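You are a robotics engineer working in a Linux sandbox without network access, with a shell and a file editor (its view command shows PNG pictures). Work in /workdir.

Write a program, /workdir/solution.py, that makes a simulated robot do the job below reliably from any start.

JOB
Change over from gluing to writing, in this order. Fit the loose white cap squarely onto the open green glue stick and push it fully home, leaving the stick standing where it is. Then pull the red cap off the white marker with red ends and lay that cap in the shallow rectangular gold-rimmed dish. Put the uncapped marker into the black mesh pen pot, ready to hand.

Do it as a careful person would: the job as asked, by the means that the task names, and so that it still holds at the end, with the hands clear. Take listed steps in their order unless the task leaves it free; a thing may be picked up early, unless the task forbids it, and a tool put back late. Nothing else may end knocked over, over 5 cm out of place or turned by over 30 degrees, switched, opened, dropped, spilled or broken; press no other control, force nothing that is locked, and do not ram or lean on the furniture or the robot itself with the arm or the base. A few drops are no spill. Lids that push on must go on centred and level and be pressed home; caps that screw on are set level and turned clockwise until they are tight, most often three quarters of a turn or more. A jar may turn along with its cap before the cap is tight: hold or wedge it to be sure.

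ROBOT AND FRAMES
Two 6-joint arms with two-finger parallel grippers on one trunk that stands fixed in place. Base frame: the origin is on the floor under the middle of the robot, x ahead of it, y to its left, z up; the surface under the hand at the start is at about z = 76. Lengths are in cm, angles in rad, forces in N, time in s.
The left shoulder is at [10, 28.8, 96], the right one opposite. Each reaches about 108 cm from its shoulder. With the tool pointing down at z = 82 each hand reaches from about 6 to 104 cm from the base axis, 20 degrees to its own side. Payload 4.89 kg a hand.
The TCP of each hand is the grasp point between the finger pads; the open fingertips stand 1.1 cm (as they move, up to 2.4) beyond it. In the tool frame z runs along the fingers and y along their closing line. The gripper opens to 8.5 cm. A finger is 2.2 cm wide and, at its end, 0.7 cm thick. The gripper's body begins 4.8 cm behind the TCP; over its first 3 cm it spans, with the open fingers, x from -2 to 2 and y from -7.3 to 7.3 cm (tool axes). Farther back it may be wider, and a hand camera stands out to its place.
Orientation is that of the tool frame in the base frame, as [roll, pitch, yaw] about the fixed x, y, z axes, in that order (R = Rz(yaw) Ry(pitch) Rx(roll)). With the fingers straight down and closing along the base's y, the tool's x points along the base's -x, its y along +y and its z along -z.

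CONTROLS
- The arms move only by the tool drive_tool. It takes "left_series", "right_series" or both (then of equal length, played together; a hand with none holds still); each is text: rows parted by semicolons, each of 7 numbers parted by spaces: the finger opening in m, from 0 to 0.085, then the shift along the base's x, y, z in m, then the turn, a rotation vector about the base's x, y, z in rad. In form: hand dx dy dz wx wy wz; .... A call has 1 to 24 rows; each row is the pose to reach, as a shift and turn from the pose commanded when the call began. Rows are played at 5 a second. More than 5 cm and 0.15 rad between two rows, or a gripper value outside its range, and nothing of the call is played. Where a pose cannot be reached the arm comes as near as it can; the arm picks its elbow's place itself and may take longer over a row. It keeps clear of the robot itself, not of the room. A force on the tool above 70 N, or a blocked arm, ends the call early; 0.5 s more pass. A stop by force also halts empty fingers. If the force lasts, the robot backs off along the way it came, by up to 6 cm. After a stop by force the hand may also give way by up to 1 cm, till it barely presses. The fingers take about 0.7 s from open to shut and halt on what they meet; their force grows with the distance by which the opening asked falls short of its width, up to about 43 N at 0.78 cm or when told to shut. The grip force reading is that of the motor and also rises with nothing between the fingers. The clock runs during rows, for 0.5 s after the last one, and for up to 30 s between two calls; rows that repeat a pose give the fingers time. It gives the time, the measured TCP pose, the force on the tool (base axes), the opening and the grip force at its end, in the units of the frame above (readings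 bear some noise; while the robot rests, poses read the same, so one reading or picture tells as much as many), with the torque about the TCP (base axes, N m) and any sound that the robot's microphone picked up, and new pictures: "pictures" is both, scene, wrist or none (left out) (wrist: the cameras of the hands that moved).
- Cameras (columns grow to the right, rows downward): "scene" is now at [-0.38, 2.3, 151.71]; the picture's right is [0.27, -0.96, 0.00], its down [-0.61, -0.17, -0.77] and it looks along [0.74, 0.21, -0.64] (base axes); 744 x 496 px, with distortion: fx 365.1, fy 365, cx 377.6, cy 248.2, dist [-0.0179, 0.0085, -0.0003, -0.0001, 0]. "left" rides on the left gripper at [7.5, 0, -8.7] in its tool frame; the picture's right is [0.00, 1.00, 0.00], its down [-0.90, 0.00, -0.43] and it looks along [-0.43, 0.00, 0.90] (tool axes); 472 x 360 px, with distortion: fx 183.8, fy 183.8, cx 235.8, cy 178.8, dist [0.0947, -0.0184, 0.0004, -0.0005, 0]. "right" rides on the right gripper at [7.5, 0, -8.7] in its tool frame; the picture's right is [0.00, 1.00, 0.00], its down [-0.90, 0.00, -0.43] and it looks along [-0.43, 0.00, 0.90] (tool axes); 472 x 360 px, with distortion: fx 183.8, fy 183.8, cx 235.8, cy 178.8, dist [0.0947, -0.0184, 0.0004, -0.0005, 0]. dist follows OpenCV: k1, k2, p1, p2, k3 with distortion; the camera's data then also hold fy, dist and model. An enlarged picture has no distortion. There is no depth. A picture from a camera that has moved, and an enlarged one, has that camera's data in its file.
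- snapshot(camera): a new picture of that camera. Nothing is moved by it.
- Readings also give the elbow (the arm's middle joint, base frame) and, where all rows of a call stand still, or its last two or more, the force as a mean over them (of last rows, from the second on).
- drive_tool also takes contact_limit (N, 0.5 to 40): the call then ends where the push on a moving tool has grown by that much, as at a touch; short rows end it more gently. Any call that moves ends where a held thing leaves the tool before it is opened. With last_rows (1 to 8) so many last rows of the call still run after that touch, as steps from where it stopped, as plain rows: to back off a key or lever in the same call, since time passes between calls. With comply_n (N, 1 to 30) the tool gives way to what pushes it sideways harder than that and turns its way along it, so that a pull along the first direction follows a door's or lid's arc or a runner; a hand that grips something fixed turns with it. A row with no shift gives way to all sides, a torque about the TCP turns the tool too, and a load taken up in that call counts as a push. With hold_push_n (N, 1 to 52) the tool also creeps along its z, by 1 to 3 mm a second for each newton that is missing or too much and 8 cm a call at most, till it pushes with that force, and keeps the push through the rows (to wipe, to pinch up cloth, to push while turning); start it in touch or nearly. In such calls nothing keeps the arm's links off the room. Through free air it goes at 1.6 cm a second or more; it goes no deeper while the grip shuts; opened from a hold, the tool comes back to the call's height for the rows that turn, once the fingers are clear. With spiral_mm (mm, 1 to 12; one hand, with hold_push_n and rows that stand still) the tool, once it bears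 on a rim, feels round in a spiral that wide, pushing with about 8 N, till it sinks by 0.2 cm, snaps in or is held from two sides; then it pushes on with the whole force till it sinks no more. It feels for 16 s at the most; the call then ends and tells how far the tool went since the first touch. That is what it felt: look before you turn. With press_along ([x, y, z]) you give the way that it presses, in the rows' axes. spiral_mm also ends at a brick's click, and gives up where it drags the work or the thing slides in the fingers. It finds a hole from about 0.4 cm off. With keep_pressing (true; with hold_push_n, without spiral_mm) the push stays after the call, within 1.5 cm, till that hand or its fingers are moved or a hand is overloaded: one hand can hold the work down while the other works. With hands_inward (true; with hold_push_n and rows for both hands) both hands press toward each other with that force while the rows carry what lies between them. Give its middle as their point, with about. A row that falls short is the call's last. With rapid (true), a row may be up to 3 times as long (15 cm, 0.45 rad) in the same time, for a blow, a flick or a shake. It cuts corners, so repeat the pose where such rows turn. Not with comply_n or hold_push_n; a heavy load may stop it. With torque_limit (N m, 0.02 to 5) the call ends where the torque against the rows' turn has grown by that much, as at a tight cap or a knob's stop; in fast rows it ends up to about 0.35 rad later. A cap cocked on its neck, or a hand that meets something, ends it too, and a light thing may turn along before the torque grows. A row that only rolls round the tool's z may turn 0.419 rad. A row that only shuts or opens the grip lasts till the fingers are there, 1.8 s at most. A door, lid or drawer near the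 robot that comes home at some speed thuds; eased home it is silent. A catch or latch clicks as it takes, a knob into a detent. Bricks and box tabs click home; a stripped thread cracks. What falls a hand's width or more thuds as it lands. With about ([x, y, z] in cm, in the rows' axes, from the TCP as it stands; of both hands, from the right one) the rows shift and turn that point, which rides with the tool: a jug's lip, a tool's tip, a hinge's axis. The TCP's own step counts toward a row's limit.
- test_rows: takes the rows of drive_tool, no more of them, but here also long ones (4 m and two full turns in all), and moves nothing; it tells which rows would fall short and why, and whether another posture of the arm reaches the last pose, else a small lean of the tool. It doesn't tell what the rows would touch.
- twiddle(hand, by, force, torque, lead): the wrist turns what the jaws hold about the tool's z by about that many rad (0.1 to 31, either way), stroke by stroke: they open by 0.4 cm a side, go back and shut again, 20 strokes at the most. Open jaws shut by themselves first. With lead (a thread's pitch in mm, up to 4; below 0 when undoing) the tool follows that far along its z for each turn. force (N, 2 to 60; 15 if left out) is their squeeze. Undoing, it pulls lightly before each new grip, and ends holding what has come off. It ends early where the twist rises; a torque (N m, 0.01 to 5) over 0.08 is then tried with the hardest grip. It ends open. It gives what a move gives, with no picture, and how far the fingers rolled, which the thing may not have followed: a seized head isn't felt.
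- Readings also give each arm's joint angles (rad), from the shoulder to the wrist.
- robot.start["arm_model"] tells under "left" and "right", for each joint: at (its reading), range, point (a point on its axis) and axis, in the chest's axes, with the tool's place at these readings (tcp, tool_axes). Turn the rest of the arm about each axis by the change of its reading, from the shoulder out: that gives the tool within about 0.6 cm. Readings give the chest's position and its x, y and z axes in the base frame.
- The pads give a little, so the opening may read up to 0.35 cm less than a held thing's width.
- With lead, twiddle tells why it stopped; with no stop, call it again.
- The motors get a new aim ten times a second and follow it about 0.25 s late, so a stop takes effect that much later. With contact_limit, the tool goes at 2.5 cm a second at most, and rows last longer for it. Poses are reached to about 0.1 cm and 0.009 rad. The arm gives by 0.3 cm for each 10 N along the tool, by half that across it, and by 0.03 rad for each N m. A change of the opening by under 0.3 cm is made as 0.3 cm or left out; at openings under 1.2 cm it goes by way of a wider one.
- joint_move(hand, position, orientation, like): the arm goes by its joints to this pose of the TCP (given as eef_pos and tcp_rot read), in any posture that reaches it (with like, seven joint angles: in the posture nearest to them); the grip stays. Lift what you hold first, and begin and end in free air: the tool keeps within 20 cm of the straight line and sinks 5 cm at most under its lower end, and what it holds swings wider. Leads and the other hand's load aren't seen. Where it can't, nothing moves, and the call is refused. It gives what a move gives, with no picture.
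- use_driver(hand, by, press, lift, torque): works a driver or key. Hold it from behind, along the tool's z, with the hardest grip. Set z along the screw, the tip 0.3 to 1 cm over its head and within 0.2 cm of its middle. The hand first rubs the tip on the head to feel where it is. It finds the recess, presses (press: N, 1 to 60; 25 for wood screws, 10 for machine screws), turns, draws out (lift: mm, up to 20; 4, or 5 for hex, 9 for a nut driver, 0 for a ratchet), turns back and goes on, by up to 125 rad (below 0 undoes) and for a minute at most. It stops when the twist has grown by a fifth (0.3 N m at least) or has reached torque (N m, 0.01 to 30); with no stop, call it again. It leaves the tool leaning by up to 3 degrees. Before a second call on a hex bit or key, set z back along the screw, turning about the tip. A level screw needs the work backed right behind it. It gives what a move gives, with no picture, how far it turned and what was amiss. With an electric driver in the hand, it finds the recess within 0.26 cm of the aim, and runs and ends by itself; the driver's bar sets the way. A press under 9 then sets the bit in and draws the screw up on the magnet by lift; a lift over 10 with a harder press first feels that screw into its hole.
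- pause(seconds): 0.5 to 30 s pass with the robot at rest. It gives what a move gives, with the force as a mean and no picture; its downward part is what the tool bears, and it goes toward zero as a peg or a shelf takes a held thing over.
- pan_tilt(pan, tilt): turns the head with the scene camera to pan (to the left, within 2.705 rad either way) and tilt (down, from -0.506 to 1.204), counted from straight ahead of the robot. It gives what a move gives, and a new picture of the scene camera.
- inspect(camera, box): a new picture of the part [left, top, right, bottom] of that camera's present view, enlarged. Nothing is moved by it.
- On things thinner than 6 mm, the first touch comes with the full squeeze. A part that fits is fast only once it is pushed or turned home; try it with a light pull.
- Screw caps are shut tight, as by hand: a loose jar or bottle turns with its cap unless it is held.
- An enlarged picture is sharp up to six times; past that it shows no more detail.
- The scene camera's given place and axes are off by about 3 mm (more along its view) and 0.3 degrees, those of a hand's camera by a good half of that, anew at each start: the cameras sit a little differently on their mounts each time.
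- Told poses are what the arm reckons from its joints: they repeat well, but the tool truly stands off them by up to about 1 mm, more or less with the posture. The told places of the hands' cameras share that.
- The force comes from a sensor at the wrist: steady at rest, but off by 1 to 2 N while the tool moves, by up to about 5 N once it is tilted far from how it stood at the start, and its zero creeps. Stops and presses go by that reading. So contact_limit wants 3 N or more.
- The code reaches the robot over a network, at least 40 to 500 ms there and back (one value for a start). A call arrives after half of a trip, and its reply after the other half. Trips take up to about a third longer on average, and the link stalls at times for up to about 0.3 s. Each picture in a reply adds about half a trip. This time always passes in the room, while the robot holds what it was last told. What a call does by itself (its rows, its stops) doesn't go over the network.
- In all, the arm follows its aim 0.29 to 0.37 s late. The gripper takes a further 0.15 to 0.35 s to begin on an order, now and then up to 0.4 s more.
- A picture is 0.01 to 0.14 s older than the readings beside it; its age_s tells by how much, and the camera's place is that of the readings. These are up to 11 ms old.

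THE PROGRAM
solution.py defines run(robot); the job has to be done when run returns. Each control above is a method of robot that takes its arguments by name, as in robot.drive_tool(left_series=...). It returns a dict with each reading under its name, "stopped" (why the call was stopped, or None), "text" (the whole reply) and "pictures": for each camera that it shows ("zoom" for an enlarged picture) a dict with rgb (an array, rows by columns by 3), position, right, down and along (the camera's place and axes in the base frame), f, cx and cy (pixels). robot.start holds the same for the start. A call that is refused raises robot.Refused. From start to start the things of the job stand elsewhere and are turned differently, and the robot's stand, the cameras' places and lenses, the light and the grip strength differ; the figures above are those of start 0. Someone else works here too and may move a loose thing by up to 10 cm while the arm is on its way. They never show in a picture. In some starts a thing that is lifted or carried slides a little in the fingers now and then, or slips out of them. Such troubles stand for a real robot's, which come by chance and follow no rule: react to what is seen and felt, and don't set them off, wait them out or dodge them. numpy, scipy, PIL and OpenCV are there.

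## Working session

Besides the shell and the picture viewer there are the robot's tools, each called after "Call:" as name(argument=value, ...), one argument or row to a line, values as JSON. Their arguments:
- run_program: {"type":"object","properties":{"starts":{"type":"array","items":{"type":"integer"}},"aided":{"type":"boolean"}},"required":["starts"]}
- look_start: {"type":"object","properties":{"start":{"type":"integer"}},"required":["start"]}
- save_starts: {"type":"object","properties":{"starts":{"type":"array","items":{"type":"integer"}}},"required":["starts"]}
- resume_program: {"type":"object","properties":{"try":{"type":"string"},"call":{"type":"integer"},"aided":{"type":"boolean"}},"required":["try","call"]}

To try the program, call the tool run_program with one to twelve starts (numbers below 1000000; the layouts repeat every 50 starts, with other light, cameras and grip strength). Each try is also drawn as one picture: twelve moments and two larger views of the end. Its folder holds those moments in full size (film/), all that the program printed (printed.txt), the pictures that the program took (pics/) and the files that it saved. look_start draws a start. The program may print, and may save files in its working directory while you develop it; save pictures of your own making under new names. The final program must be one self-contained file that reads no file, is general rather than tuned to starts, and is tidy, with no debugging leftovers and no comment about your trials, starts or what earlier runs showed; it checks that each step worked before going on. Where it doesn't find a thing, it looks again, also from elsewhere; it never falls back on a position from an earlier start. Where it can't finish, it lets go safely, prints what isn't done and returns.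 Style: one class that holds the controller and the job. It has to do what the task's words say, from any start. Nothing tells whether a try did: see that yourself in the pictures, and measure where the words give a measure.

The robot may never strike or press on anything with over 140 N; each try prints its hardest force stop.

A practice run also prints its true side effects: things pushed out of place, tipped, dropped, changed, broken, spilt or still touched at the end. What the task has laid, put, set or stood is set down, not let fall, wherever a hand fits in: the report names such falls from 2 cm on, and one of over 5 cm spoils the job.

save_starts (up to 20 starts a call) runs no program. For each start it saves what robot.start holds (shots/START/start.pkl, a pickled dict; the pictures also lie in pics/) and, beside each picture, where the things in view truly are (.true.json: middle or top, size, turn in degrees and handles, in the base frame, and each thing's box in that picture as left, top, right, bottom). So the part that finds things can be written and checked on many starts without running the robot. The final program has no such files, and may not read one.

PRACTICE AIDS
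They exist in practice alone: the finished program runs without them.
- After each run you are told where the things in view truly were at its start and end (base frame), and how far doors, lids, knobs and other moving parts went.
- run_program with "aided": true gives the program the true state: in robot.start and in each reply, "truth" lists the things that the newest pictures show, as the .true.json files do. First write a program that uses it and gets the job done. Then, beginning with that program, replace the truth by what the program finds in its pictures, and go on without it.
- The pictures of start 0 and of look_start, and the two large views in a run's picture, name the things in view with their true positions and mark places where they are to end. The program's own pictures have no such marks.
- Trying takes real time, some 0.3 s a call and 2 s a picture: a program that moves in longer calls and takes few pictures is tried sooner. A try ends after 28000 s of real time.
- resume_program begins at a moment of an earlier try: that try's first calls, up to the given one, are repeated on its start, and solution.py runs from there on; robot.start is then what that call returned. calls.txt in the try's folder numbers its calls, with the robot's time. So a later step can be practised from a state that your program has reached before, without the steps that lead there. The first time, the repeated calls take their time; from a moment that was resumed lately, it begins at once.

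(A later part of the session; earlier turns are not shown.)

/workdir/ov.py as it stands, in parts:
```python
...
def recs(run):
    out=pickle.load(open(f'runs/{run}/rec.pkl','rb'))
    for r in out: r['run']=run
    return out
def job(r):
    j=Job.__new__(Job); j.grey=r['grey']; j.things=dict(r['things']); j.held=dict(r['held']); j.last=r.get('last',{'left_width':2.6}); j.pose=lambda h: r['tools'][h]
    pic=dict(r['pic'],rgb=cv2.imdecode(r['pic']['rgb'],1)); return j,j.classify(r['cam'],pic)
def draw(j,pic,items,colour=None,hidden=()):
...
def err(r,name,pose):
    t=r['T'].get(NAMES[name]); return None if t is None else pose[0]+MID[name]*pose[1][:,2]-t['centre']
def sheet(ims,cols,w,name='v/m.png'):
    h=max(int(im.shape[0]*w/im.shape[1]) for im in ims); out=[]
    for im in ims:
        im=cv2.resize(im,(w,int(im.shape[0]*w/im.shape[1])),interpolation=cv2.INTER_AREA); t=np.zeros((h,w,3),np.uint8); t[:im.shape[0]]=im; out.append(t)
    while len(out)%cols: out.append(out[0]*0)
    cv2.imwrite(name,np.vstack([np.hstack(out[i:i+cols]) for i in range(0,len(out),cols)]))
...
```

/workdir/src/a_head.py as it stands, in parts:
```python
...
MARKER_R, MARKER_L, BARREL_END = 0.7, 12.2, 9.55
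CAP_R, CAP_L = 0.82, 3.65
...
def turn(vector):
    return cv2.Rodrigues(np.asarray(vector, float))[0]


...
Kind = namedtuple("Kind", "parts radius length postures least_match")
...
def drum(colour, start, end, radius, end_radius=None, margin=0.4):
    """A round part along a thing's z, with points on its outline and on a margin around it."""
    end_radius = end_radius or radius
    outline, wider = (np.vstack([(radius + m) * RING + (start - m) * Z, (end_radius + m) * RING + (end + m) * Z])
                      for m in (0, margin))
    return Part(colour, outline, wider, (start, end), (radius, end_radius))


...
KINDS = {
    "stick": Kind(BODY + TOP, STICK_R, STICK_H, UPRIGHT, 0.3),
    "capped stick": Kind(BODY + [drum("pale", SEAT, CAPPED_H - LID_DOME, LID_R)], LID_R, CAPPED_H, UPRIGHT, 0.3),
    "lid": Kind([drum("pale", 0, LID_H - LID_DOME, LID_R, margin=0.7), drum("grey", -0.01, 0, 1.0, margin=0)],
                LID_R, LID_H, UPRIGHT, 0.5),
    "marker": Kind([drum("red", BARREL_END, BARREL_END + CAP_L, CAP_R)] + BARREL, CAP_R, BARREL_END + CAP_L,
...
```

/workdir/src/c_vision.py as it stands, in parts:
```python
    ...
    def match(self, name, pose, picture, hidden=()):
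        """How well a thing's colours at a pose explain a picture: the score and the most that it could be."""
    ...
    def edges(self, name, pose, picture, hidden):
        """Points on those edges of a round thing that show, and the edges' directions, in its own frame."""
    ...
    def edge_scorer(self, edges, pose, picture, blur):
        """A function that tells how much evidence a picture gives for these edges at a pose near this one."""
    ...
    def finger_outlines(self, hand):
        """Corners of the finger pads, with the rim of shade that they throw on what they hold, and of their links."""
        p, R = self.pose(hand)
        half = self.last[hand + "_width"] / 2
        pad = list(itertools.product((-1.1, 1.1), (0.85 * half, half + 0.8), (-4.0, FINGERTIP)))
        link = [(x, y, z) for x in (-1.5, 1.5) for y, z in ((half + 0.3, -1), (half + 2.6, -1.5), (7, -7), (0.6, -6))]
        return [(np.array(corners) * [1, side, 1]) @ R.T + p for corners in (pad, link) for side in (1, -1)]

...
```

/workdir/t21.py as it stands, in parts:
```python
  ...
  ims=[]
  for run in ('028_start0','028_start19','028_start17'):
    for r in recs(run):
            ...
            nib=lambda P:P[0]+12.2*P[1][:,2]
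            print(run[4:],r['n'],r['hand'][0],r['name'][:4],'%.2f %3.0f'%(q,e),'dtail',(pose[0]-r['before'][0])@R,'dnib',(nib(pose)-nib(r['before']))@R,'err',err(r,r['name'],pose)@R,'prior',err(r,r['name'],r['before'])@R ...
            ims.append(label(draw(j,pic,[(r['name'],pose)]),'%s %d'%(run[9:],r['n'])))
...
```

```bash
cd /workdir; cat > t22.py <<'E'
from ov import *
import time,sys
def fit(self, name, pose, pictures, shifts, turns, hidden, guesses, W):
        def colours(trial):
            return np.divide(*np.sum([self.match(name, trial, picture, hidden) for picture in pictures], axis=0))
        def climb(score, start, step, finest):
            return self.climb(score, start, shifts, turns, KINDS[name].length / 2, step, finest)
        def evidence(near, blur):
            scorers = [self.edge_scorer(self.edges(name, near, picture, hidden), near, picture, blur) for picture in pictures]
            return lambda trial: sum(scorer(trial) for scorer in scorers)+W*colours(trial)
        pose = max(guesses, key=evidence(pose, 0.05))
        for blur in (0.05, 0.035):
            score = evidence(pose, blur)
            pose = climb(score, pose, blur, blur / 10)
        return pose, colours(pose), score(pose)-W*colours(pose)
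def hold(j,pic,hand,name,before,hidden,W):
    p,R=j.pose(hand); x,y,z=R.T; pivot=p+1.8*z; way=before[1][:,2]
    hidden=[*hidden,*j.finger_outlines(hand)]
    guesses=[(pivot+turn(a*y)@(before[0]+s*way-pivot),turn(a*y)@before[1]) for a in np.arange(-0.4,0.41,0.02) for s in np.arange(-1,1.1,0.2)]
    return fit(j,name,before,[pic],(x,y,z),(y,np.cross(y,way)),hidden,guesses,W)
for sc,W in ((0.97,60),(0.97,200)):
  B=[drum("pale", 1.15, BARREL_END, MARKER_R*sc), drum("red", 0, 1.15, 0.62*sc, MARKER_R*sc)]
  N=[drum("red", BARREL_END, 10.7, 0.53,margin=0), drum("red", 10.7, MARKER_L, 0.5, 0.08,margin=0)]
  KINDS['barrel']=Kind(B+N,0.7,12.2,[],0.4); KINDS['mk']=Kind([drum("red", BARREL_END, BARREL_END + CAP_L, 0.8*sc)]+B,0.7,13.2,[],0.4)
  print(sc,W)
  for run in ('028_start0','028_start19','028_start17'):
    for r in recs(run):
        if r['tag']=='hold':
            j,pic=job(r); t=time.time(); hid=r['hidden'] if len(r['hidden'])>1 else []
            pose,q,e=hold(j,pic,r['hand'],'barrel' if r['name']!='marker' else 'mk',r['before'],hid,W); R=j.pose(r['hand'])[1]
            nib=lambda P:P[0]+12.2*P[1][:,2]
            print(run[9:],r['n'],r['hand'][0],r['name'][:4],'%.2f %3.0f'%(q,e),(pose[0]-r['before'][0])@R,(nib(pose)-nib(r['before']))@R,'err',err(r,r['name'],pose)@R,'%.1f'%(time.time()-t))
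E
python3 t22.py
```

```text
0.97 60
0 29 l mark 0.66  96 [-0.09  0.14  0.07] [-0.09  0.14  0.19] err [-0.15  0.15  0.14] 0.7
0 31 l mark 0.71  97 [-0.03  0.21  0.06] [-0.03  0.17  0.15] err [-0.08  0.21  0.16] 0.7
0 36 r mark 0.59  63 [-0.07  0.05  0.33] [0.14 0.07 0.28] err [-0.02  0.15  0.3 ] 0.8
0 38 r mark 0.70 131 [0.02 0.02 0.2 ] [0.16 0.05 0.17] err [0.03 0.14 0.18] 0.7
0 51 r bare 0.51  86 [-0.03 -0.05  0.26] [0.62 0.06 0.1 ] err [0.34 0.07 0.17] 0.7
0 84 r bare 0.94  98 [ 0.11 -0.05  0.1 ] [ 0.14 -0.01  0.09] err [0.15 0.06 0.12] 0.9
19 30 r mark 0.69 104 [-0.21  0.02  0.2 ] [-0.21  0.11  0.24] err [-0.03  0.06  0.2 ] 0.7
19 33 r mark 0.78 104 [-0.17 -0.06  0.19] [-0.17 -0.06  0.3 ] err [-0.07 -0.08  0.24] 0.7
19 38 l mark 0.91  69 [0.04 0.1  0.03] [0.01 0.1  0.04] err [0.05 0.07 0.13] 0.8
19 40 l mark 0.92 130 [-0.02  0.11  0.09] [0.03 0.11 0.08] err [0.03 0.08 0.25] 0.9
19 53 l bare 0.64 110 [ 0.1   0.15 -0.02] [-0.06  0.21  0.01] err [0.01 0.09 0.11] 0.7
19 85 l bare 0.64  90 [0.12 0.13 0.02] [-0.5   0.18  0.14] err [-0.15  0.04  0.23] 0.8
19 87 l bare 0.94 110 [ 0.11  0.1  -0.04] [ 0.    0.15 -0.01] err [0.13 0.1  0.1 ] 0.8
19 91 r bare 0.83  75 [0.11 0.04 0.16] [ 0.37  0.08 -0.04] err [ 0.18  0.1  -0.07] 0.8
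19 97 r bare 0.73 115 [0.08 0.   0.16] [ 0.32  0.1  -0.02] err [ 0.15  0.08 -0.05] 0.8
17 30 r mark 0.71 107 [-0.08 -0.    0.05] [-0.09 -0.04  0.24] err [-0.17 -0.07  0.19] 0.7
0.97 200
0 29 l mark 0.66  97 [-0.1   0.14  0.08] [-0.1   0.14  0.17] err [-0.16  0.15  0.13] 0.6
0 31 l mark 0.71  97 [-0.02  0.19  0.07] [-0.02  0.17  0.1 ] err [-0.07  0.2   0.13] 0.7
0 36 r mark 0.62  57 [0.07 0.01 0.22] [0.15 0.08 0.21] err [0.05 0.13 0.21] 0.7
0 38 r mark 0.74 127 [ 0.07 -0.    0.21] [0.17 0.06 0.19] err [0.06 0.13 0.19] 0.8
0 51 r bare 0.59  82 [ 0.03 -0.02  0.29] [ 0.16 -0.03  0.26] err [0.15 0.03 0.26] 0.7
0 84 r bare 0.94  96 [ 0.16 -0.05  0.04] [ 0.14 -0.02  0.04] err [0.18 0.06 0.06] 0.9
19 30 r mark 0.70 103 [-0.21  0.02  0.2 ] [-0.21  0.08  0.22] err [-0.04  0.05  0.19] 0.7
19 33 r mark 0.79 103 [-0.17 -0.05  0.19] [-0.17 -0.07  0.31] err [-0.07 -0.08  0.25] 0.8
19 38 l mark 0.91  69 [ 0.09  0.09 -0.03] [ 0.02  0.11 -0.01] err [0.08 0.07 0.08] 0.8
19 40 l mark 0.92 133 [0.01 0.12 0.07] [0.04 0.11 0.06] err [0.04 0.08 0.23] 0.8
19 53 l bare 0.66 108 [0.02 0.13 0.07] [0.05 0.23 0.06] err [0.02 0.09 0.18] 0.8
19 85 l bare 0.64  89 [0.09 0.15 0.06] [-0.51  0.17  0.17] err [-0.17  0.04  0.26] 0.8
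19 87 l bare 0.94 110 [ 0.1  0.1 -0. ] [-0.    0.15  0.02] err [0.12 0.1  0.14] 0.8
19 91 r bare 0.84  76 [0.08 0.02 0.17] [ 0.42  0.08 -0.08] err [ 0.2   0.09 -0.08] 0.8
19 97 r bare 0.73 114 [0.08 0.01 0.18] [0.25 0.1  0.05] err [ 0.12  0.08 -0.01] 0.6
17 30 r mark 0.72 105 [-0.08  0.    0.07] [-0.09 -0.05  0.17] err [-0.17 -0.07  0.16] 0.6
```

```bash
cd /workdir; sed -i 's/for sc,W in ((0.97,60),(0.97,200)):/for sc,W in ((0.97,200),):/; s/MARKER_R\*sc), drum("red", 0, 1.15, 0.62\*sc, MARKER_R\*sc)\]/MARKER_R*sc,margin=0), drum("red", 0, 1.15, 0.62*sc, MARKER_R*sc,margin=0)]/' t22.py; python3 t22.py; echo; sed -i 's/0.62\*sc, MARKER_R\*sc,margin=0)/0.62*sc, MARKER_R*sc)/' t22.py; python3 t22.py | grep bare; cat runs/028_start19/log.txt | cut -c1-170 | head -60
```

```text
0.97 200
0 29 l mark 0.68  95 [-0.1   0.14  0.08] [-0.1   0.14  0.17] err [-0.16  0.15  0.14] 0.6
0 31 l mark 0.73  97 [-0.03  0.21  0.07] [-0.03  0.17  0.12] err [-0.08  0.21  0.15] 0.6
0 36 r mark 0.65  58 [-0.05  0.04  0.41] [0.12 0.09 0.37] err [-0.02  0.16  0.39] 0.8
0 38 r mark 0.73 125 [ 0.1  -0.    0.19] [0.17 0.06 0.17] err [0.07 0.13 0.17] 0.6
0 51 r bare 0.93  81 [ 0.02 -0.01  0.3 ] [ 0.17 -0.03  0.26] err [0.15 0.04 0.27] 0.6
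0 84 r bare 0.98  96 [ 0.07 -0.04  0.17] [ 0.12 -0.01  0.16] err [0.12 0.06 0.19] 0.6
19 30 r mark 0.71 103 [-0.21  0.03  0.21] [-0.21  0.09  0.21] err [-0.04  0.05  0.19] 0.6
19 33 r mark 0.82 102 [-0.2  -0.06  0.21] [-0.2  -0.07  0.32] err [-0.1  -0.08  0.27] 0.7
19 38 l mark 0.93  71 [-0.09  0.1   0.22] [-0.03  0.09  0.21] err [-0.04  0.07  0.32] 0.6
19 40 l mark 0.93 134 [-0.02  0.12  0.12] [0.02 0.09 0.11] err [0.02 0.07 0.28] 0.6
19 53 l bare 0.97 106 [-0.07  0.14  0.21] [0.01 0.21 0.19] err [-0.04  0.09  0.32] 0.6
19 85 l bare 0.94  63 [0.24 0.16 0.06] [-3.16 -0.08  0.29] err [-1.42 -0.08  0.32] 0.8
19 87 l bare 0.98 123 [-0.01  0.1   0.14] [-0.03  0.15  0.15] err [0.06 0.1  0.28] 0.7
19 91 r bare 0.90  75 [0.1  0.04 0.2 ] [0.25 0.1  0.08] err [0.12 0.11 0.01] 0.7
19 97 r bare 0.77 114 [0.07 0.   0.19] [0.26 0.1  0.04] err [ 0.11  0.08 -0.  ] 0.5
17 30 r mark 0.74 105 [-0.08 -0.    0.08] [-0.09 -0.04  0.18] err [-0.17 -0.07  0.17] 0.6

0 51 r bare 0.93  81 [ 0.   -0.01  0.32] [ 0.16 -0.03  0.28] err [0.13 0.03 0.29] 0.7
0 84 r bare 0.98  97 [ 0.07 -0.03  0.16] [ 0.12 -0.01  0.15] err [0.12 0.07 0.19] 0.6
19 53 l bare 0.96 107 [-0.11  0.12  0.26] [0.01 0.23 0.23] err [-0.06  0.09  0.37] 0.9
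19 85 l bare 0.92  62 [0.26 0.15 0.02] [-3.11 -0.08  0.25] err [-1.38 -0.08  0.28] 0.9
19 87 l bare 0.97 111 [0.05 0.09 0.06] [-0.01  0.15  0.08] err [0.09 0.09 0.2 ] 0.9
19 91 r bare 0.90  75 [0.1  0.03 0.19] [0.28 0.11 0.05] err [ 0.13  0.11 -0.01] 0.8
19 97 r bare 0.77 114 [0.07 0.   0.19] [0.26 0.1  0.04] err [ 0.11  0.08 -0.  ] 0.5
  5    9 measure stick scene q 0.91 s 100 z [0. 0. 1.]  [-0.63 -0.26  0.05] tilt 0
  7    9 measure pot scene q 0.68 s 81 z [0. 0. 1.]  [-0.5 -0.4  0. ] tilt 0
  9    9 measure dish scene q 0.78 s inf z [0. 0. 1.]  [-0.97 -0.22  0.  ] tilt 0
 11    9 measure marker scene q 0.79 s 133 z [0.04 1.   0.  ]  [-0.6  -0.27 -0.05] tilt 89
 13   15 measure stick left q 0.88 s 115 z [0. 0. 1.]  [0.1  0.03 0.05] tilt 0
 16   24 measure pot right q 0.64 s 86 z [0. 0. 1.]  [-0.11  0.01  0.  ] tilt 0
 20   35 measure dish left q 0.80 s inf z [0. 0. 1.]  [ 0.19 -0.11  0.  ] tilt 0
 20   35 offers l0.6:1.3 l1.2:0.8 l1.8:0.1 r0.6:0.3 r1.2:-0.2 r1.8:-0.9
 25   50 measure marker right q 0.83 s 119 z [0.02 1.   0.  ]  [ 0.1   0.14 -0.05] tilt 89
 28   59 take right marker w 1.41 F 41.5 [0.01 0.14 0.05] tilt 89
 30   61 hold right marker moved 0.43 q 0.70 s 86 [-6.66 -0.    1.98] ang 89.4 err [-0.   -0.04 -0.27] tilt 89
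 30   61 meeting [56.  6. 93.] [ 0.7  -0.72 -0.  ]
 33   70 hold right marker moved 0.51 q 0.70 s 89 [-6.64 -0.    1.99] ang 89.0 err [-0.05  0.07 -0.34] tilt 90
 37   80 take left marker w 1.41 F 41.8 [ 0.09 -0.05  0.  ] tilt 90
 38   80 hold left marker moved 0.62 q 0.83 s 55 [-0.18 -0.    2.2 ] ang 13.4 err [ 0.39 -0.35 -0.3 ] tilt 90
 40   82 hold left marker moved 0.83 q 0.79 s 96 [-0.28  0.    2.38] ang 13.8 err [ 0.54 -0.51 -0.41] tilt 90
 42   86 take right cap w 1.84 F 41.4 [ 0.14 -0.09 -0.03] tilt 90
 43   86 gap before told 0.01 true 0.00 w 1.84 1.41
 44   88      heard: pop
 46   89 gap after told 1.03 true 0.99 w 1.84 1.41
 53  105 hold left bare marker moved 2.63 q 0.45 s 22 [-0.27  0.    2.61] ang 3.0 err [ 0.45  0.16 -1.76] tilt 106
 54  105 measure dish left q 0.68 s inf z [0. 0. 1.]  [ 0.1  -0.09  0.  ] tilt 0
 54  105 lane 28.0 1.4 [120.24   6.66  78.  ] [ 2.7   0.   13.62]
 56  108 there nib (1.4 2.4 79.59) cap ('(1.4 2.4 79.30)', 113, -163.0) [ 0.18  0.05 -0.05] tilt 105
 57  112 roll nib (1.4 2.3 79.42) cap ('(1.4 2.4 79.10)', 114, -164.0) 
 59  116 roll nib (1.4 2.4 79.37) cap ('(1.3 2.5 79.00)', 115, -164.0) [ 0.14 -0.   -0.03] tilt 106
 60  120 roll nib (1.4 2.4 79.53) cap ('(1.4 2.5 79.10)', 117, -165.0) 
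 61  124 roll nib (1.4 2.2 79.38) cap ('(1.3 2.4 78.90)', 118, -166.0) 
 63  128 roll nib (1.4 2.4 79.56) cap ('(1.3 2.7 79.00)', 122, -170.0) [0.16 0.03 0.03] tilt 106
 64  129 ratchet nib (1.7 2.5 79.40) cap ('(1.6 2.7 78.80)', 123, -170.0) 
 65  131 ratchet nib (1.8 2.4 78.69) cap ('(1.8 2.6 78.30)', 115, -159.0) 
 66  132 ratchet nib (1.2 2.3 78.73) cap ('(1.8 2.5 78.20)', 118, -148.0) 
 67  134 ratchet nib (1.2 2.3 79.49) cap ('(1.8 2.5 78.30)', 125, -148.0) 
 68  136 ratchet nib (1.8 2.5 79.40) cap ('(1.9 2.6 78.40)', 131, -150.0) 
 69  137 ratchet nib (1.7 2.5 78.72) cap ('(1.8 2.6 78.20)', 119, -140.0) 
 70  138 ratchet nib (1.2 2.3 78.78) cap ('(1.8 2.6 78.20)', 118, -144.0) 
 71  140 ratchet nib (1.2 2.2 79.44) cap ('(1.9 2.5 78.30)', 123, -145.0) 
 72  142 ratchet nib (1.8 2.5 79.46) cap ('(2.0 2.6 78.40)', 130, -149.0) 
 73  143 ratchet nib (1.8 2.4 78.73) cap ('(1.9 2.6 78.10)', 118, -133.0) 
 74  145 ratchet nib (1.3 2.3 78.80) cap ('(1.9 2.6 78.10)', 118, -133.0) 
 75  146 ratchet nib (1.1 2.3 79.39) cap ('(1.9 2.6 78.20)', 120, -136.0) 
 76  148 ratchet nib (1.7 2.4 79.46) cap ('(2.1 2.6 78.40)', 128, -140.0) 
 77  149 ratchet nib (1.7 2.5 78.71) cap ('(1.8 2.6 78.20)', 119, -138.0) 
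 78  151 ratchet nib (1.2 2.3 78.77) cap ('(1.9 2.5 78.20)', 119, -136.0) 
 79  152 ratchet nib (1.2 2.2 79.42) cap ('(1.9 2.5 78.30)', 123, -138.0) 
 82  156 view nib (-1.0 -0.4 83.16) cap ('(1.8 2.5 78.20)', 120, -136.0) [ 0.18  0.04 -0.02] tilt 106
 84  158 view nib (-0.9 7.6 83.22) cap ('(1.8 2.5 78.20)', 120, -136.0) [ 0.18  0.05 -0.02] tilt 106
 85  158 hold left bare marker moved 1.22 q 0.50 s 31 [-0.42  0.    2.74] ang 14.1 err [ 0.87 -0.14 -0.81] tilt 106
 85  158 meeting [56.  6. 93.] [ 0.7  -0.72 -0.  ]
 87  163 hold left bare marker moved 0.97 q 0.77 s 58 [-0.35  0.    2.5 ] ang 14.1 err [ 0.59 -0.57 -0.41] tilt 90
 90  172 take right bare marker w 1.41 F 41.6 [ 0.12 -0.07  0.03] tilt 90
 91  172 hold right bare marker moved 0.32 q 0.82 s 54 [4.82 0.   8.97] ang -142.9 err [-0.02  0.08  0.14] tilt 90
 97  187 hold right bare marker moved 0.40 q 0.69 s 91 [4.77 0.   8.99] ang -143.7 err [-0.07  0.17 -0.01] tilt 18
 98  187 measure pot right q 0.67 s 82 z [0. 0. 1.]  [-0.04  0.15  0.  ] tilt 0
101  197     stopped in row 12 (right hand): the force on the tool changed by as much as was asked; the
101  197 pot floor -0.01 [ 0.18 -0.31 -0.94]
105  204 measure pot right q 0.31 s 84 z [0. 0. 1.] REJECT [-0.09  0.02  0.  ] tilt 0
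107  204 measure pot right q 0.27 s 6 z [0. 0. 1.] REJECT [-12.87 -23.88   0.  ] tilt 0
108  204 measure pot right q 0.00 s 0 z [0. 0. 1.] REJECT [22.82 23.01  0.  ] tilt 0
109  204 measure pot right q 0.02 s 0 z [0. 0. 1.] REJECT [16.84 16.29  0.  ] tilt 0
```

```bash
cd /workdir; cat > t23.py <<'E'
from t22 import *
E
python3 - <<'E'
import re
s=open('/workdir/t22.py').read()
s=s.replace('for sc,W in ((0.97,200),):','for sc,W,M in ((0.97,200,0.12),(0.97,200,0.25),(0.97,120,0.2)):').replace('MARKER_R*sc,margin=0)','MARKER_R*sc,margin=M)').replace("if r['tag']=='hold':","if r['tag']=='hold' and r['n'] in (51,53,85,36,38,91):")
open('/workdir/t22.py','w').write(s)
E
python3 t22.py
```

```text
0.97 200
0 36 r mark 0.63  58 [0.06 0.01 0.22] [0.14 0.08 0.21] err [0.05 0.13 0.21] 0.8
0 38 r mark 0.72 127 [ 0.08 -0.    0.21] [0.17 0.06 0.19] err [0.06 0.13 0.19] 0.7
0 51 r bare 0.81  78 [ 0.06 -0.01  0.24] [ 0.34 -0.08  0.18] err [0.25 0.01 0.2 ] 0.9
19 38 l mark 0.91  69 [ 0.09  0.09 -0.03] [ 0.02  0.11 -0.01] err [0.08 0.07 0.08] 0.8
19 53 l bare 0.86 107 [-0.06  0.13  0.19] [0.02 0.22 0.17] err [-0.03  0.08  0.3 ] 0.8
19 85 l bare 0.83  61 [0.2  0.13 0.08] [-3.08 -0.07  0.33] err [-1.4  -0.09  0.35] 0.9
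19 91 r bare 0.85  76 [0.08 0.02 0.17] [ 0.42  0.08 -0.08] err [ 0.2   0.09 -0.08] 0.8
0.97 200
0 36 r mark 0.63  59 [0.   0.05 0.33] [0.12 0.07 0.31] err [0.01 0.14 0.31] 0.7
0 38 r mark 0.73 127 [ 0.09 -0.    0.19] [0.17 0.06 0.17] err [0.07 0.13 0.17] 0.7
0 51 r bare 0.66  83 [-0.02 -0.05  0.28] [0.58 0.07 0.14] err [0.33 0.07 0.2 ] 0.6
19 38 l mark 0.91  69 [ 0.09  0.09 -0.03] [ 0.02  0.11 -0.01] err [0.08 0.07 0.08] 0.8
19 53 l bare 0.78 107 [-0.    0.13  0.12] [0.04 0.23 0.11] err [0.01 0.09 0.23] 0.9
19 85 l bare 0.72  63 [ 0.31  0.15 -0.05] [-3.17 -0.09  0.18] err [-1.39 -0.08  0.21] 0.9
19 91 r bare 0.85  76 [0.08 0.02 0.17] [ 0.42  0.08 -0.08] err [ 0.2   0.09 -0.08] 0.8
0.97 120
0 36 r mark 0.61  63 [-0.03  0.03  0.33] [0.13 0.08 0.29] err [-0.    0.15  0.31] 0.7
0 38 r mark 0.71 129 [0.08 0.02 0.17] [0.16 0.05 0.15] err [0.06 0.14 0.15] 0.8
0 51 r bare 0.70  85 [-0.03 -0.06  0.29] [0.61 0.07 0.13] err [0.34 0.06 0.2 ] 0.7
19 38 l mark 0.91  69 [0.02 0.1  0.06] [0.01 0.11 0.06] err [0.03 0.08 0.16] 0.6
19 53 l bare 0.81 107 [-0.01  0.13  0.1 ] [0.04 0.22 0.09] err [0.01 0.09 0.21] 0.7
19 85 l bare 0.76  90 [ 0.14  0.14 -0.01] [-0.5   0.18  0.11] err [-0.13  0.04  0.2 ] 0.9
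19 91 r bare 0.84  75 [0.11 0.04 0.16] [ 0.41  0.08 -0.08] err [ 0.2   0.1  -0.09] 0.8
```

```bash
cd /workdir; python3 - <<'E'
from ov import *
ims=[]
for run,n in (('028_start19',85),('028_start19',53),('028_start0',51)):
  for r in recs(run):
    if r['tag']=='hold' and r['n']==n:
        j,pic=job(r); a=draw(j,pic,[('bare marker',r['before'])],'pale'); b=draw(j,pic,[],'red'); w=a.shape[1]//2
        ims+= [x[:200,130:340] for x in (a[:,:w],b[:,:w],a[:,w:],b[:,w:])]
sheet(ims,4,330)
E
```

```text
(no output)
```

View /workdir/v/m.png

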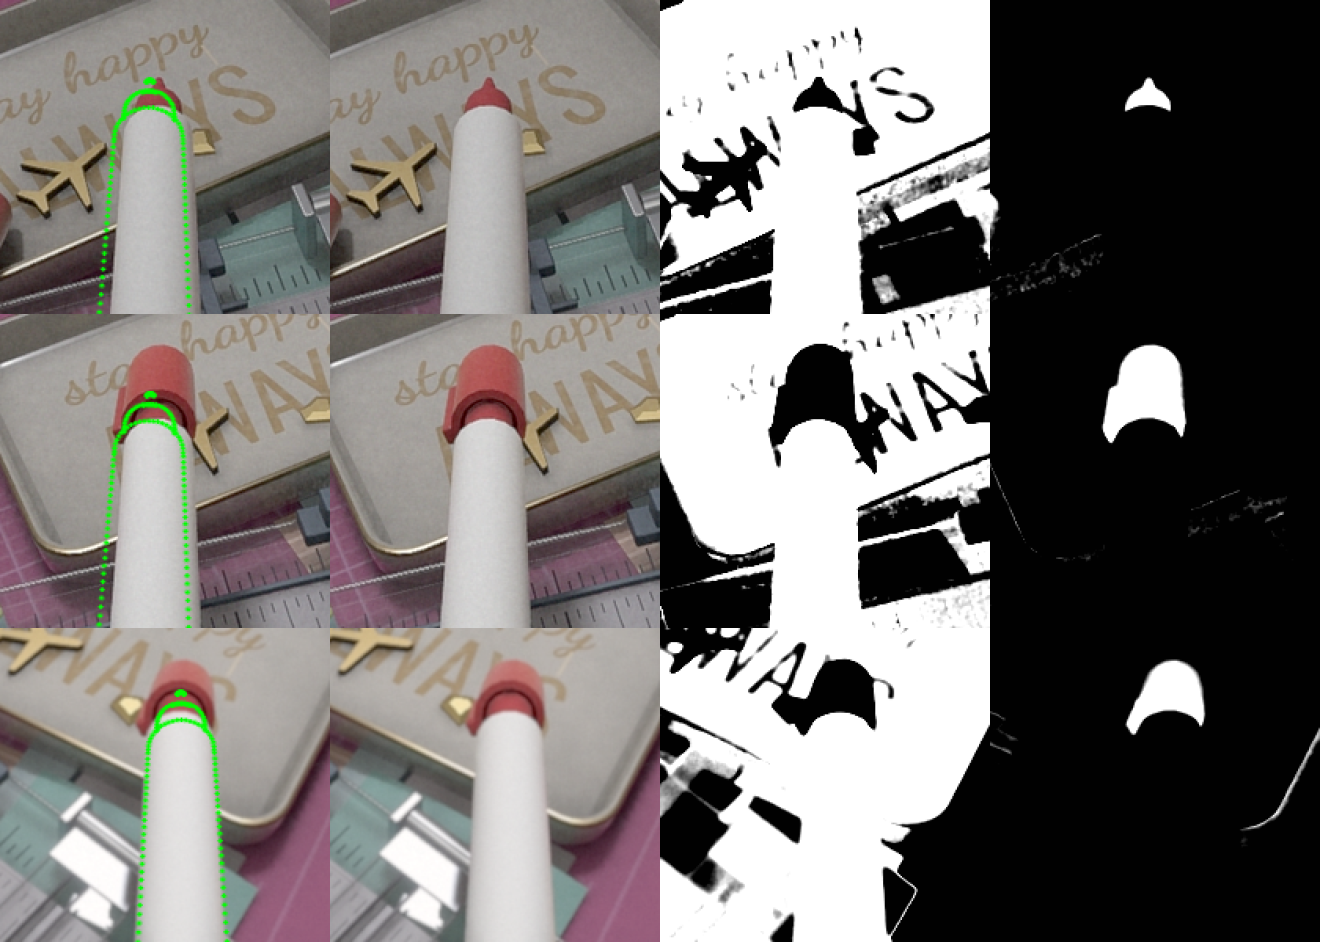

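```bash
cd /workdir; python3 - <<'E'
s=open('/workdir/t22.py').read()
s=s.replace('for sc,W,M in ((0.97,200,0.12),(0.97,200,0.25),(0.97,120,0.2)):','for sc,W,M in ((0.97,0.02,0.4),(0.97,0.04,0.4)):').replace(" and r['n'] in (51,53,85,36,38,91):",":")
s=s.replace("return np.divide(*np.sum([self.match(name, trial, picture, hidden) for picture in pictures], axis=0))","return np.sum([self.match(name, trial, picture, hidden) for picture in pictures], axis=0)[0]")
s=s.replace("    hidden=[*hidden,*j.finger_outlines(hand)]","    hidden=[*hidden,*j.finger_outlines(hand)]; pic['colours']['pale']=np.minimum(-pic['colours']['red'],0)")
s=s.replace("'%.2f %3.0f'","'%.0f %3.0f'")
open('/workdir/t22.py','w').write(s)
E
python3 t22.py
```

```text
0.97 0.02
0 29 l mark 5580  96 [-0.08  0.15  0.07] [-0.08  0.14  0.11] err [-0.13  0.15  0.1 ] 0.8
0 31 l mark 6081  96 [-0.    0.21  0.06] [-0.    0.16  0.06] err [-0.06  0.21  0.11] 0.6
0 36 r mark 2434  61 [-0.01  0.03  0.3 ] [0.14 0.09 0.27] err [0.01 0.15 0.28] 0.7
0 38 r mark 2482 129 [0.08 0.02 0.17] [0.18 0.06 0.15] err [0.07 0.14 0.15] 0.7
0 51 r bare 3376  85 [-0.06 -0.05  0.34] [0.61 0.08 0.17] err [0.33 0.07 0.24] 0.7
0 84 r bare 4500  98 [ 0.05 -0.04  0.17] [ 0.14 -0.01  0.15] err [0.12 0.07 0.18] 0.8
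19 30 r mark 5805 102 [-0.18  0.03  0.19] [-0.18  0.09  0.13] err [-0.01  0.05  0.14] 0.7
19 33 r mark 6055  99 [-0.13 -0.06  0.18] [-0.13 -0.11  0.11] err [-0.03 -0.1   0.14] 0.6
19 38 l mark 5439  69 [0.02 0.07 0.06] [0.01 0.11 0.06] err [0.03 0.06 0.15] 0.7
19 40 l mark 5229 129 [0.   0.09 0.09] [0.03 0.1  0.09] err [0.04 0.06 0.26] 0.7
19 53 l bare 4482 104 [0.01 0.13 0.08] [0.05 0.22 0.07] err [0.02 0.09 0.19] 0.8
19 85 l bare 4385 104 [-0.01  0.12  0.16] [-0.01  0.21  0.16] err [0.03 0.05 0.31] 0.8
19 87 l bare 4872 110 [0.02 0.07 0.1 ] [-0.02  0.15  0.11] err [0.07 0.09 0.23] 0.8
19 91 r bare 1991  74 [0.1  0.04 0.17] [ 0.38  0.08 -0.05] err [ 0.18  0.1  -0.07] 0.9
19 97 r bare 2087 114 [0.07 0.   0.19] [0.26 0.1  0.05] err [ 0.11  0.08 -0.  ] 0.6
17 30 r mark 5916 105 [-0.08  0.01  0.07] [-0.09 -0.05  0.17] err [-0.17 -0.06  0.16] 0.6
0.97 0.04
0 29 l mark 5593  95 [-0.08  0.14  0.07] [-0.08  0.14  0.1 ] err [-0.13  0.15  0.1 ] 0.7
0 31 l mark 6129  95 [0.01 0.22 0.06] [0.01 0.16 0.02] err [-0.05  0.21  0.09] 0.6
0 36 r mark 2518  58 [-0.04  0.    0.37] [0.13 0.08 0.34] err [-0.01  0.13  0.35] 0.8
0 38 r mark 2575 127 [ 0.06 -0.    0.22] [0.18 0.06 0.2 ] err [0.06 0.13 0.2 ] 0.7
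0 51 r bare 3491  82 [-0.03 -0.05  0.32] [0.57 0.08 0.18] err [0.33 0.07 0.24] 0.7
0 84 r bare 4512  96 [ 0.11 -0.03  0.09] [ 0.13 -0.01  0.09] err [0.15 0.07 0.12] 0.8
19 30 r mark 6153  74 [-0.18  0.04  0.26] [-0.2   0.06 -0.44] err [-0.02  0.05 -0.11] 0.5
19 33 r mark 6072  98 [-0.13 -0.06  0.18] [-0.13 -0.11  0.09] err [-0.03 -0.1   0.13] 0.7
19 38 l mark 5434  69 [0.05 0.08 0.01] [0.02 0.12 0.02] err [0.05 0.07 0.11] 0.8
19 40 l mark 5304 127 [0.04 0.09 0.05] [0.02 0.07 0.06] err [0.05 0.05 0.22] 0.8
19 53 l bare 4487 108 [0.01 0.14 0.07] [0.05 0.22 0.06] err [0.02 0.09 0.18] 0.8
19 85 l bare 4391 105 [-0.01  0.12  0.16] [0.03 0.21 0.15] err [0.05 0.05 0.3 ] 0.7
19 87 l bare 4889 109 [0.04 0.07 0.09] [-0.02  0.15  0.1 ] err [0.08 0.08 0.22] 0.9
19 91 r bare 2065  75 [0.1  0.03 0.2 ] [0.3  0.11 0.05] err [ 0.14  0.11 -0.  ] 1.0
19 97 r bare 2087 114 [0.07 0.   0.19] [0.26 0.1  0.05] err [ 0.11  0.08 -0.  ] 0.6
17 30 r mark 5957 103 [-0.05  0.    0.07] [-0.05 -0.05  0.09] err [-0.14 -0.07  0.12] 0.7
```

```bash
cd /workdir; cat > t23.py <<'E'
exec(open('t22.py').read().split('for sc,W,M')[0])
sc=0.97
B=[drum("pale", 1.15, BARREL_END, MARKER_R*sc), drum("red", 0, 1.15, 0.62*sc, MARKER_R*sc)]
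N=[drum("red", BARREL_END, 10.7, 0.53,margin=0), drum("red", 10.7, MARKER_L, 0.5, 0.08,margin=0)]
KINDS['barrel']=Kind(B+N,0.7,12.2,[],0.4)
r=[r for r in recs('028_start0') if r['n']==51 and r['tag']=='hold'][0]
j,pic=job(r); pose,q,e=hold(j,pic,r['hand'],'barrel',r['before'],[],0.02)
hid=j.finger_outlines(r['hand']); p,R=j.pose(r['hand']); y=R[:,1]
for a in np.arange(-0.07,0.02,0.01):
    t=(pose[0],turn(a*y)@pose[1])
    print('%.2f'%a, j.match('barrel',t,pic,hid)[0]*0.02, j.edge_scorer(j.edges('barrel',t,pic,hid),t,pic,0.035)(t))
sheet([draw(j,pic,[('barrel',pose)])[:200,130:340]],1,600)
E
python3 t23.py
```

```text
-0.07 55.256233 63.059857734298916
-0.06 59.487778 66.66753941902002
-0.05 63.662704 59.61766766877455
-0.04 68.078285 70.91868681620818
-0.03 70.06 73.11757664332438
-0.02 69.54394 74.11243671100003
-0.01 68.49859 77.70134779677235
0.00 67.517 85.32698593431027
0.01 65.616264 78.92129004978798
```

View /workdir/v/m.png

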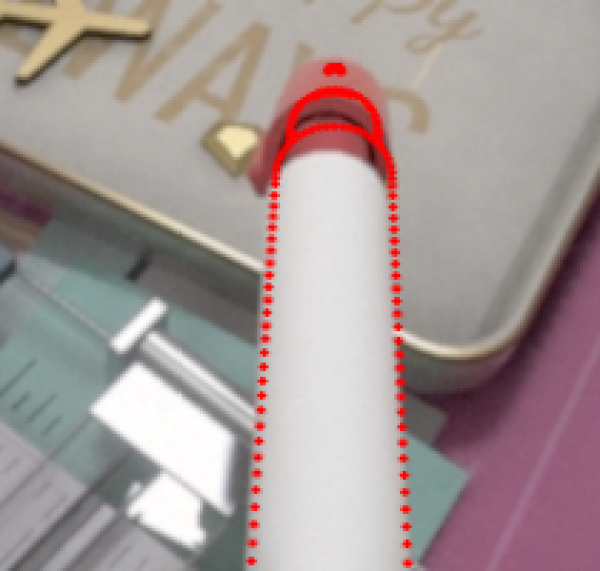

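```bash
cd /workdir; sed -i "s/np.minimum(-pic\['colours'\]\['red'\],0)/M*np.minimum(-pic['colours']['red'],0)/; s/for sc,W,M in ((0.97,0.02,0.4),(0.97,0.04,0.4)):/for sc,W,M in ((0.97,0.02,5),):/; s/MARKER_R\*sc,margin=M)/MARKER_R*sc)/" t22.py; python3 t22.py
```

```text
0.97 0.02
0 29 l mark 5573  95 [-0.08  0.16  0.07] [-0.08  0.14  0.12] err [-0.14  0.16  0.11] 0.6
0 31 l mark 6090  96 [-0.    0.22  0.05] [-0.    0.16  0.05] err [-0.06  0.21  0.1 ] 0.5
0 36 r mark 2462  59 [0.03 0.   0.28] [0.14 0.09 0.25] err [0.03 0.14 0.26] 0.6
0 38 r mark 2515 127 [0.15 0.02 0.09] [0.19 0.06 0.08] err [0.11 0.14 0.07] 0.7
0 51 r bare 3729  81 [ 0.01 -0.02  0.31] [ 0.18 -0.03  0.27] err [0.15 0.04 0.28] 0.7
0 84 r bare 4494  97 [ 0.11 -0.04  0.09] [ 0.15 -0.01  0.08] err [0.16 0.06 0.11] 0.6
19 30 r mark 5808 102 [-0.18  0.04  0.2 ] [-0.18  0.09  0.14] err [-0.01  0.06  0.15] 0.6
19 33 r mark 6063  98 [-0.12 -0.05  0.18] [-0.12 -0.11  0.07] err [-0.02 -0.1   0.12] 0.6
19 38 l mark 5426  66 [ 0.07  0.08 -0.02] [ 0.02  0.12 -0.01] err [0.07 0.07 0.09] 0.7
19 40 l mark 5221 130 [0.   0.09 0.09] [0.03 0.1  0.09] err [0.03 0.07 0.26] 0.7
19 53 l bare 4477 108 [0.01 0.13 0.07] [0.05 0.23 0.07] err [0.02 0.09 0.19] 0.8
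19 85 l bare 4299 107 [-0.02  0.13  0.17] [-0.01  0.2   0.17] err [0.03 0.05 0.31] 0.8
19 87 l bare 4875 110 [0.05 0.07 0.06] [-0.01  0.15  0.07] err [0.1  0.09 0.19] 0.7
19 91 r bare 1981  75 [0.09 0.04 0.17] [ 0.39  0.08 -0.06] err [ 0.18  0.1  -0.07] 0.8
19 97 r bare 2062 114 [0.07 0.   0.19] [0.26 0.1  0.04] err [ 0.11  0.08 -0.  ] 0.5
17 30 r mark 5885 105 [-0.07 -0.    0.08] [-0.07 -0.05  0.15] err [-0.16 -0.07  0.16] 0.5
```

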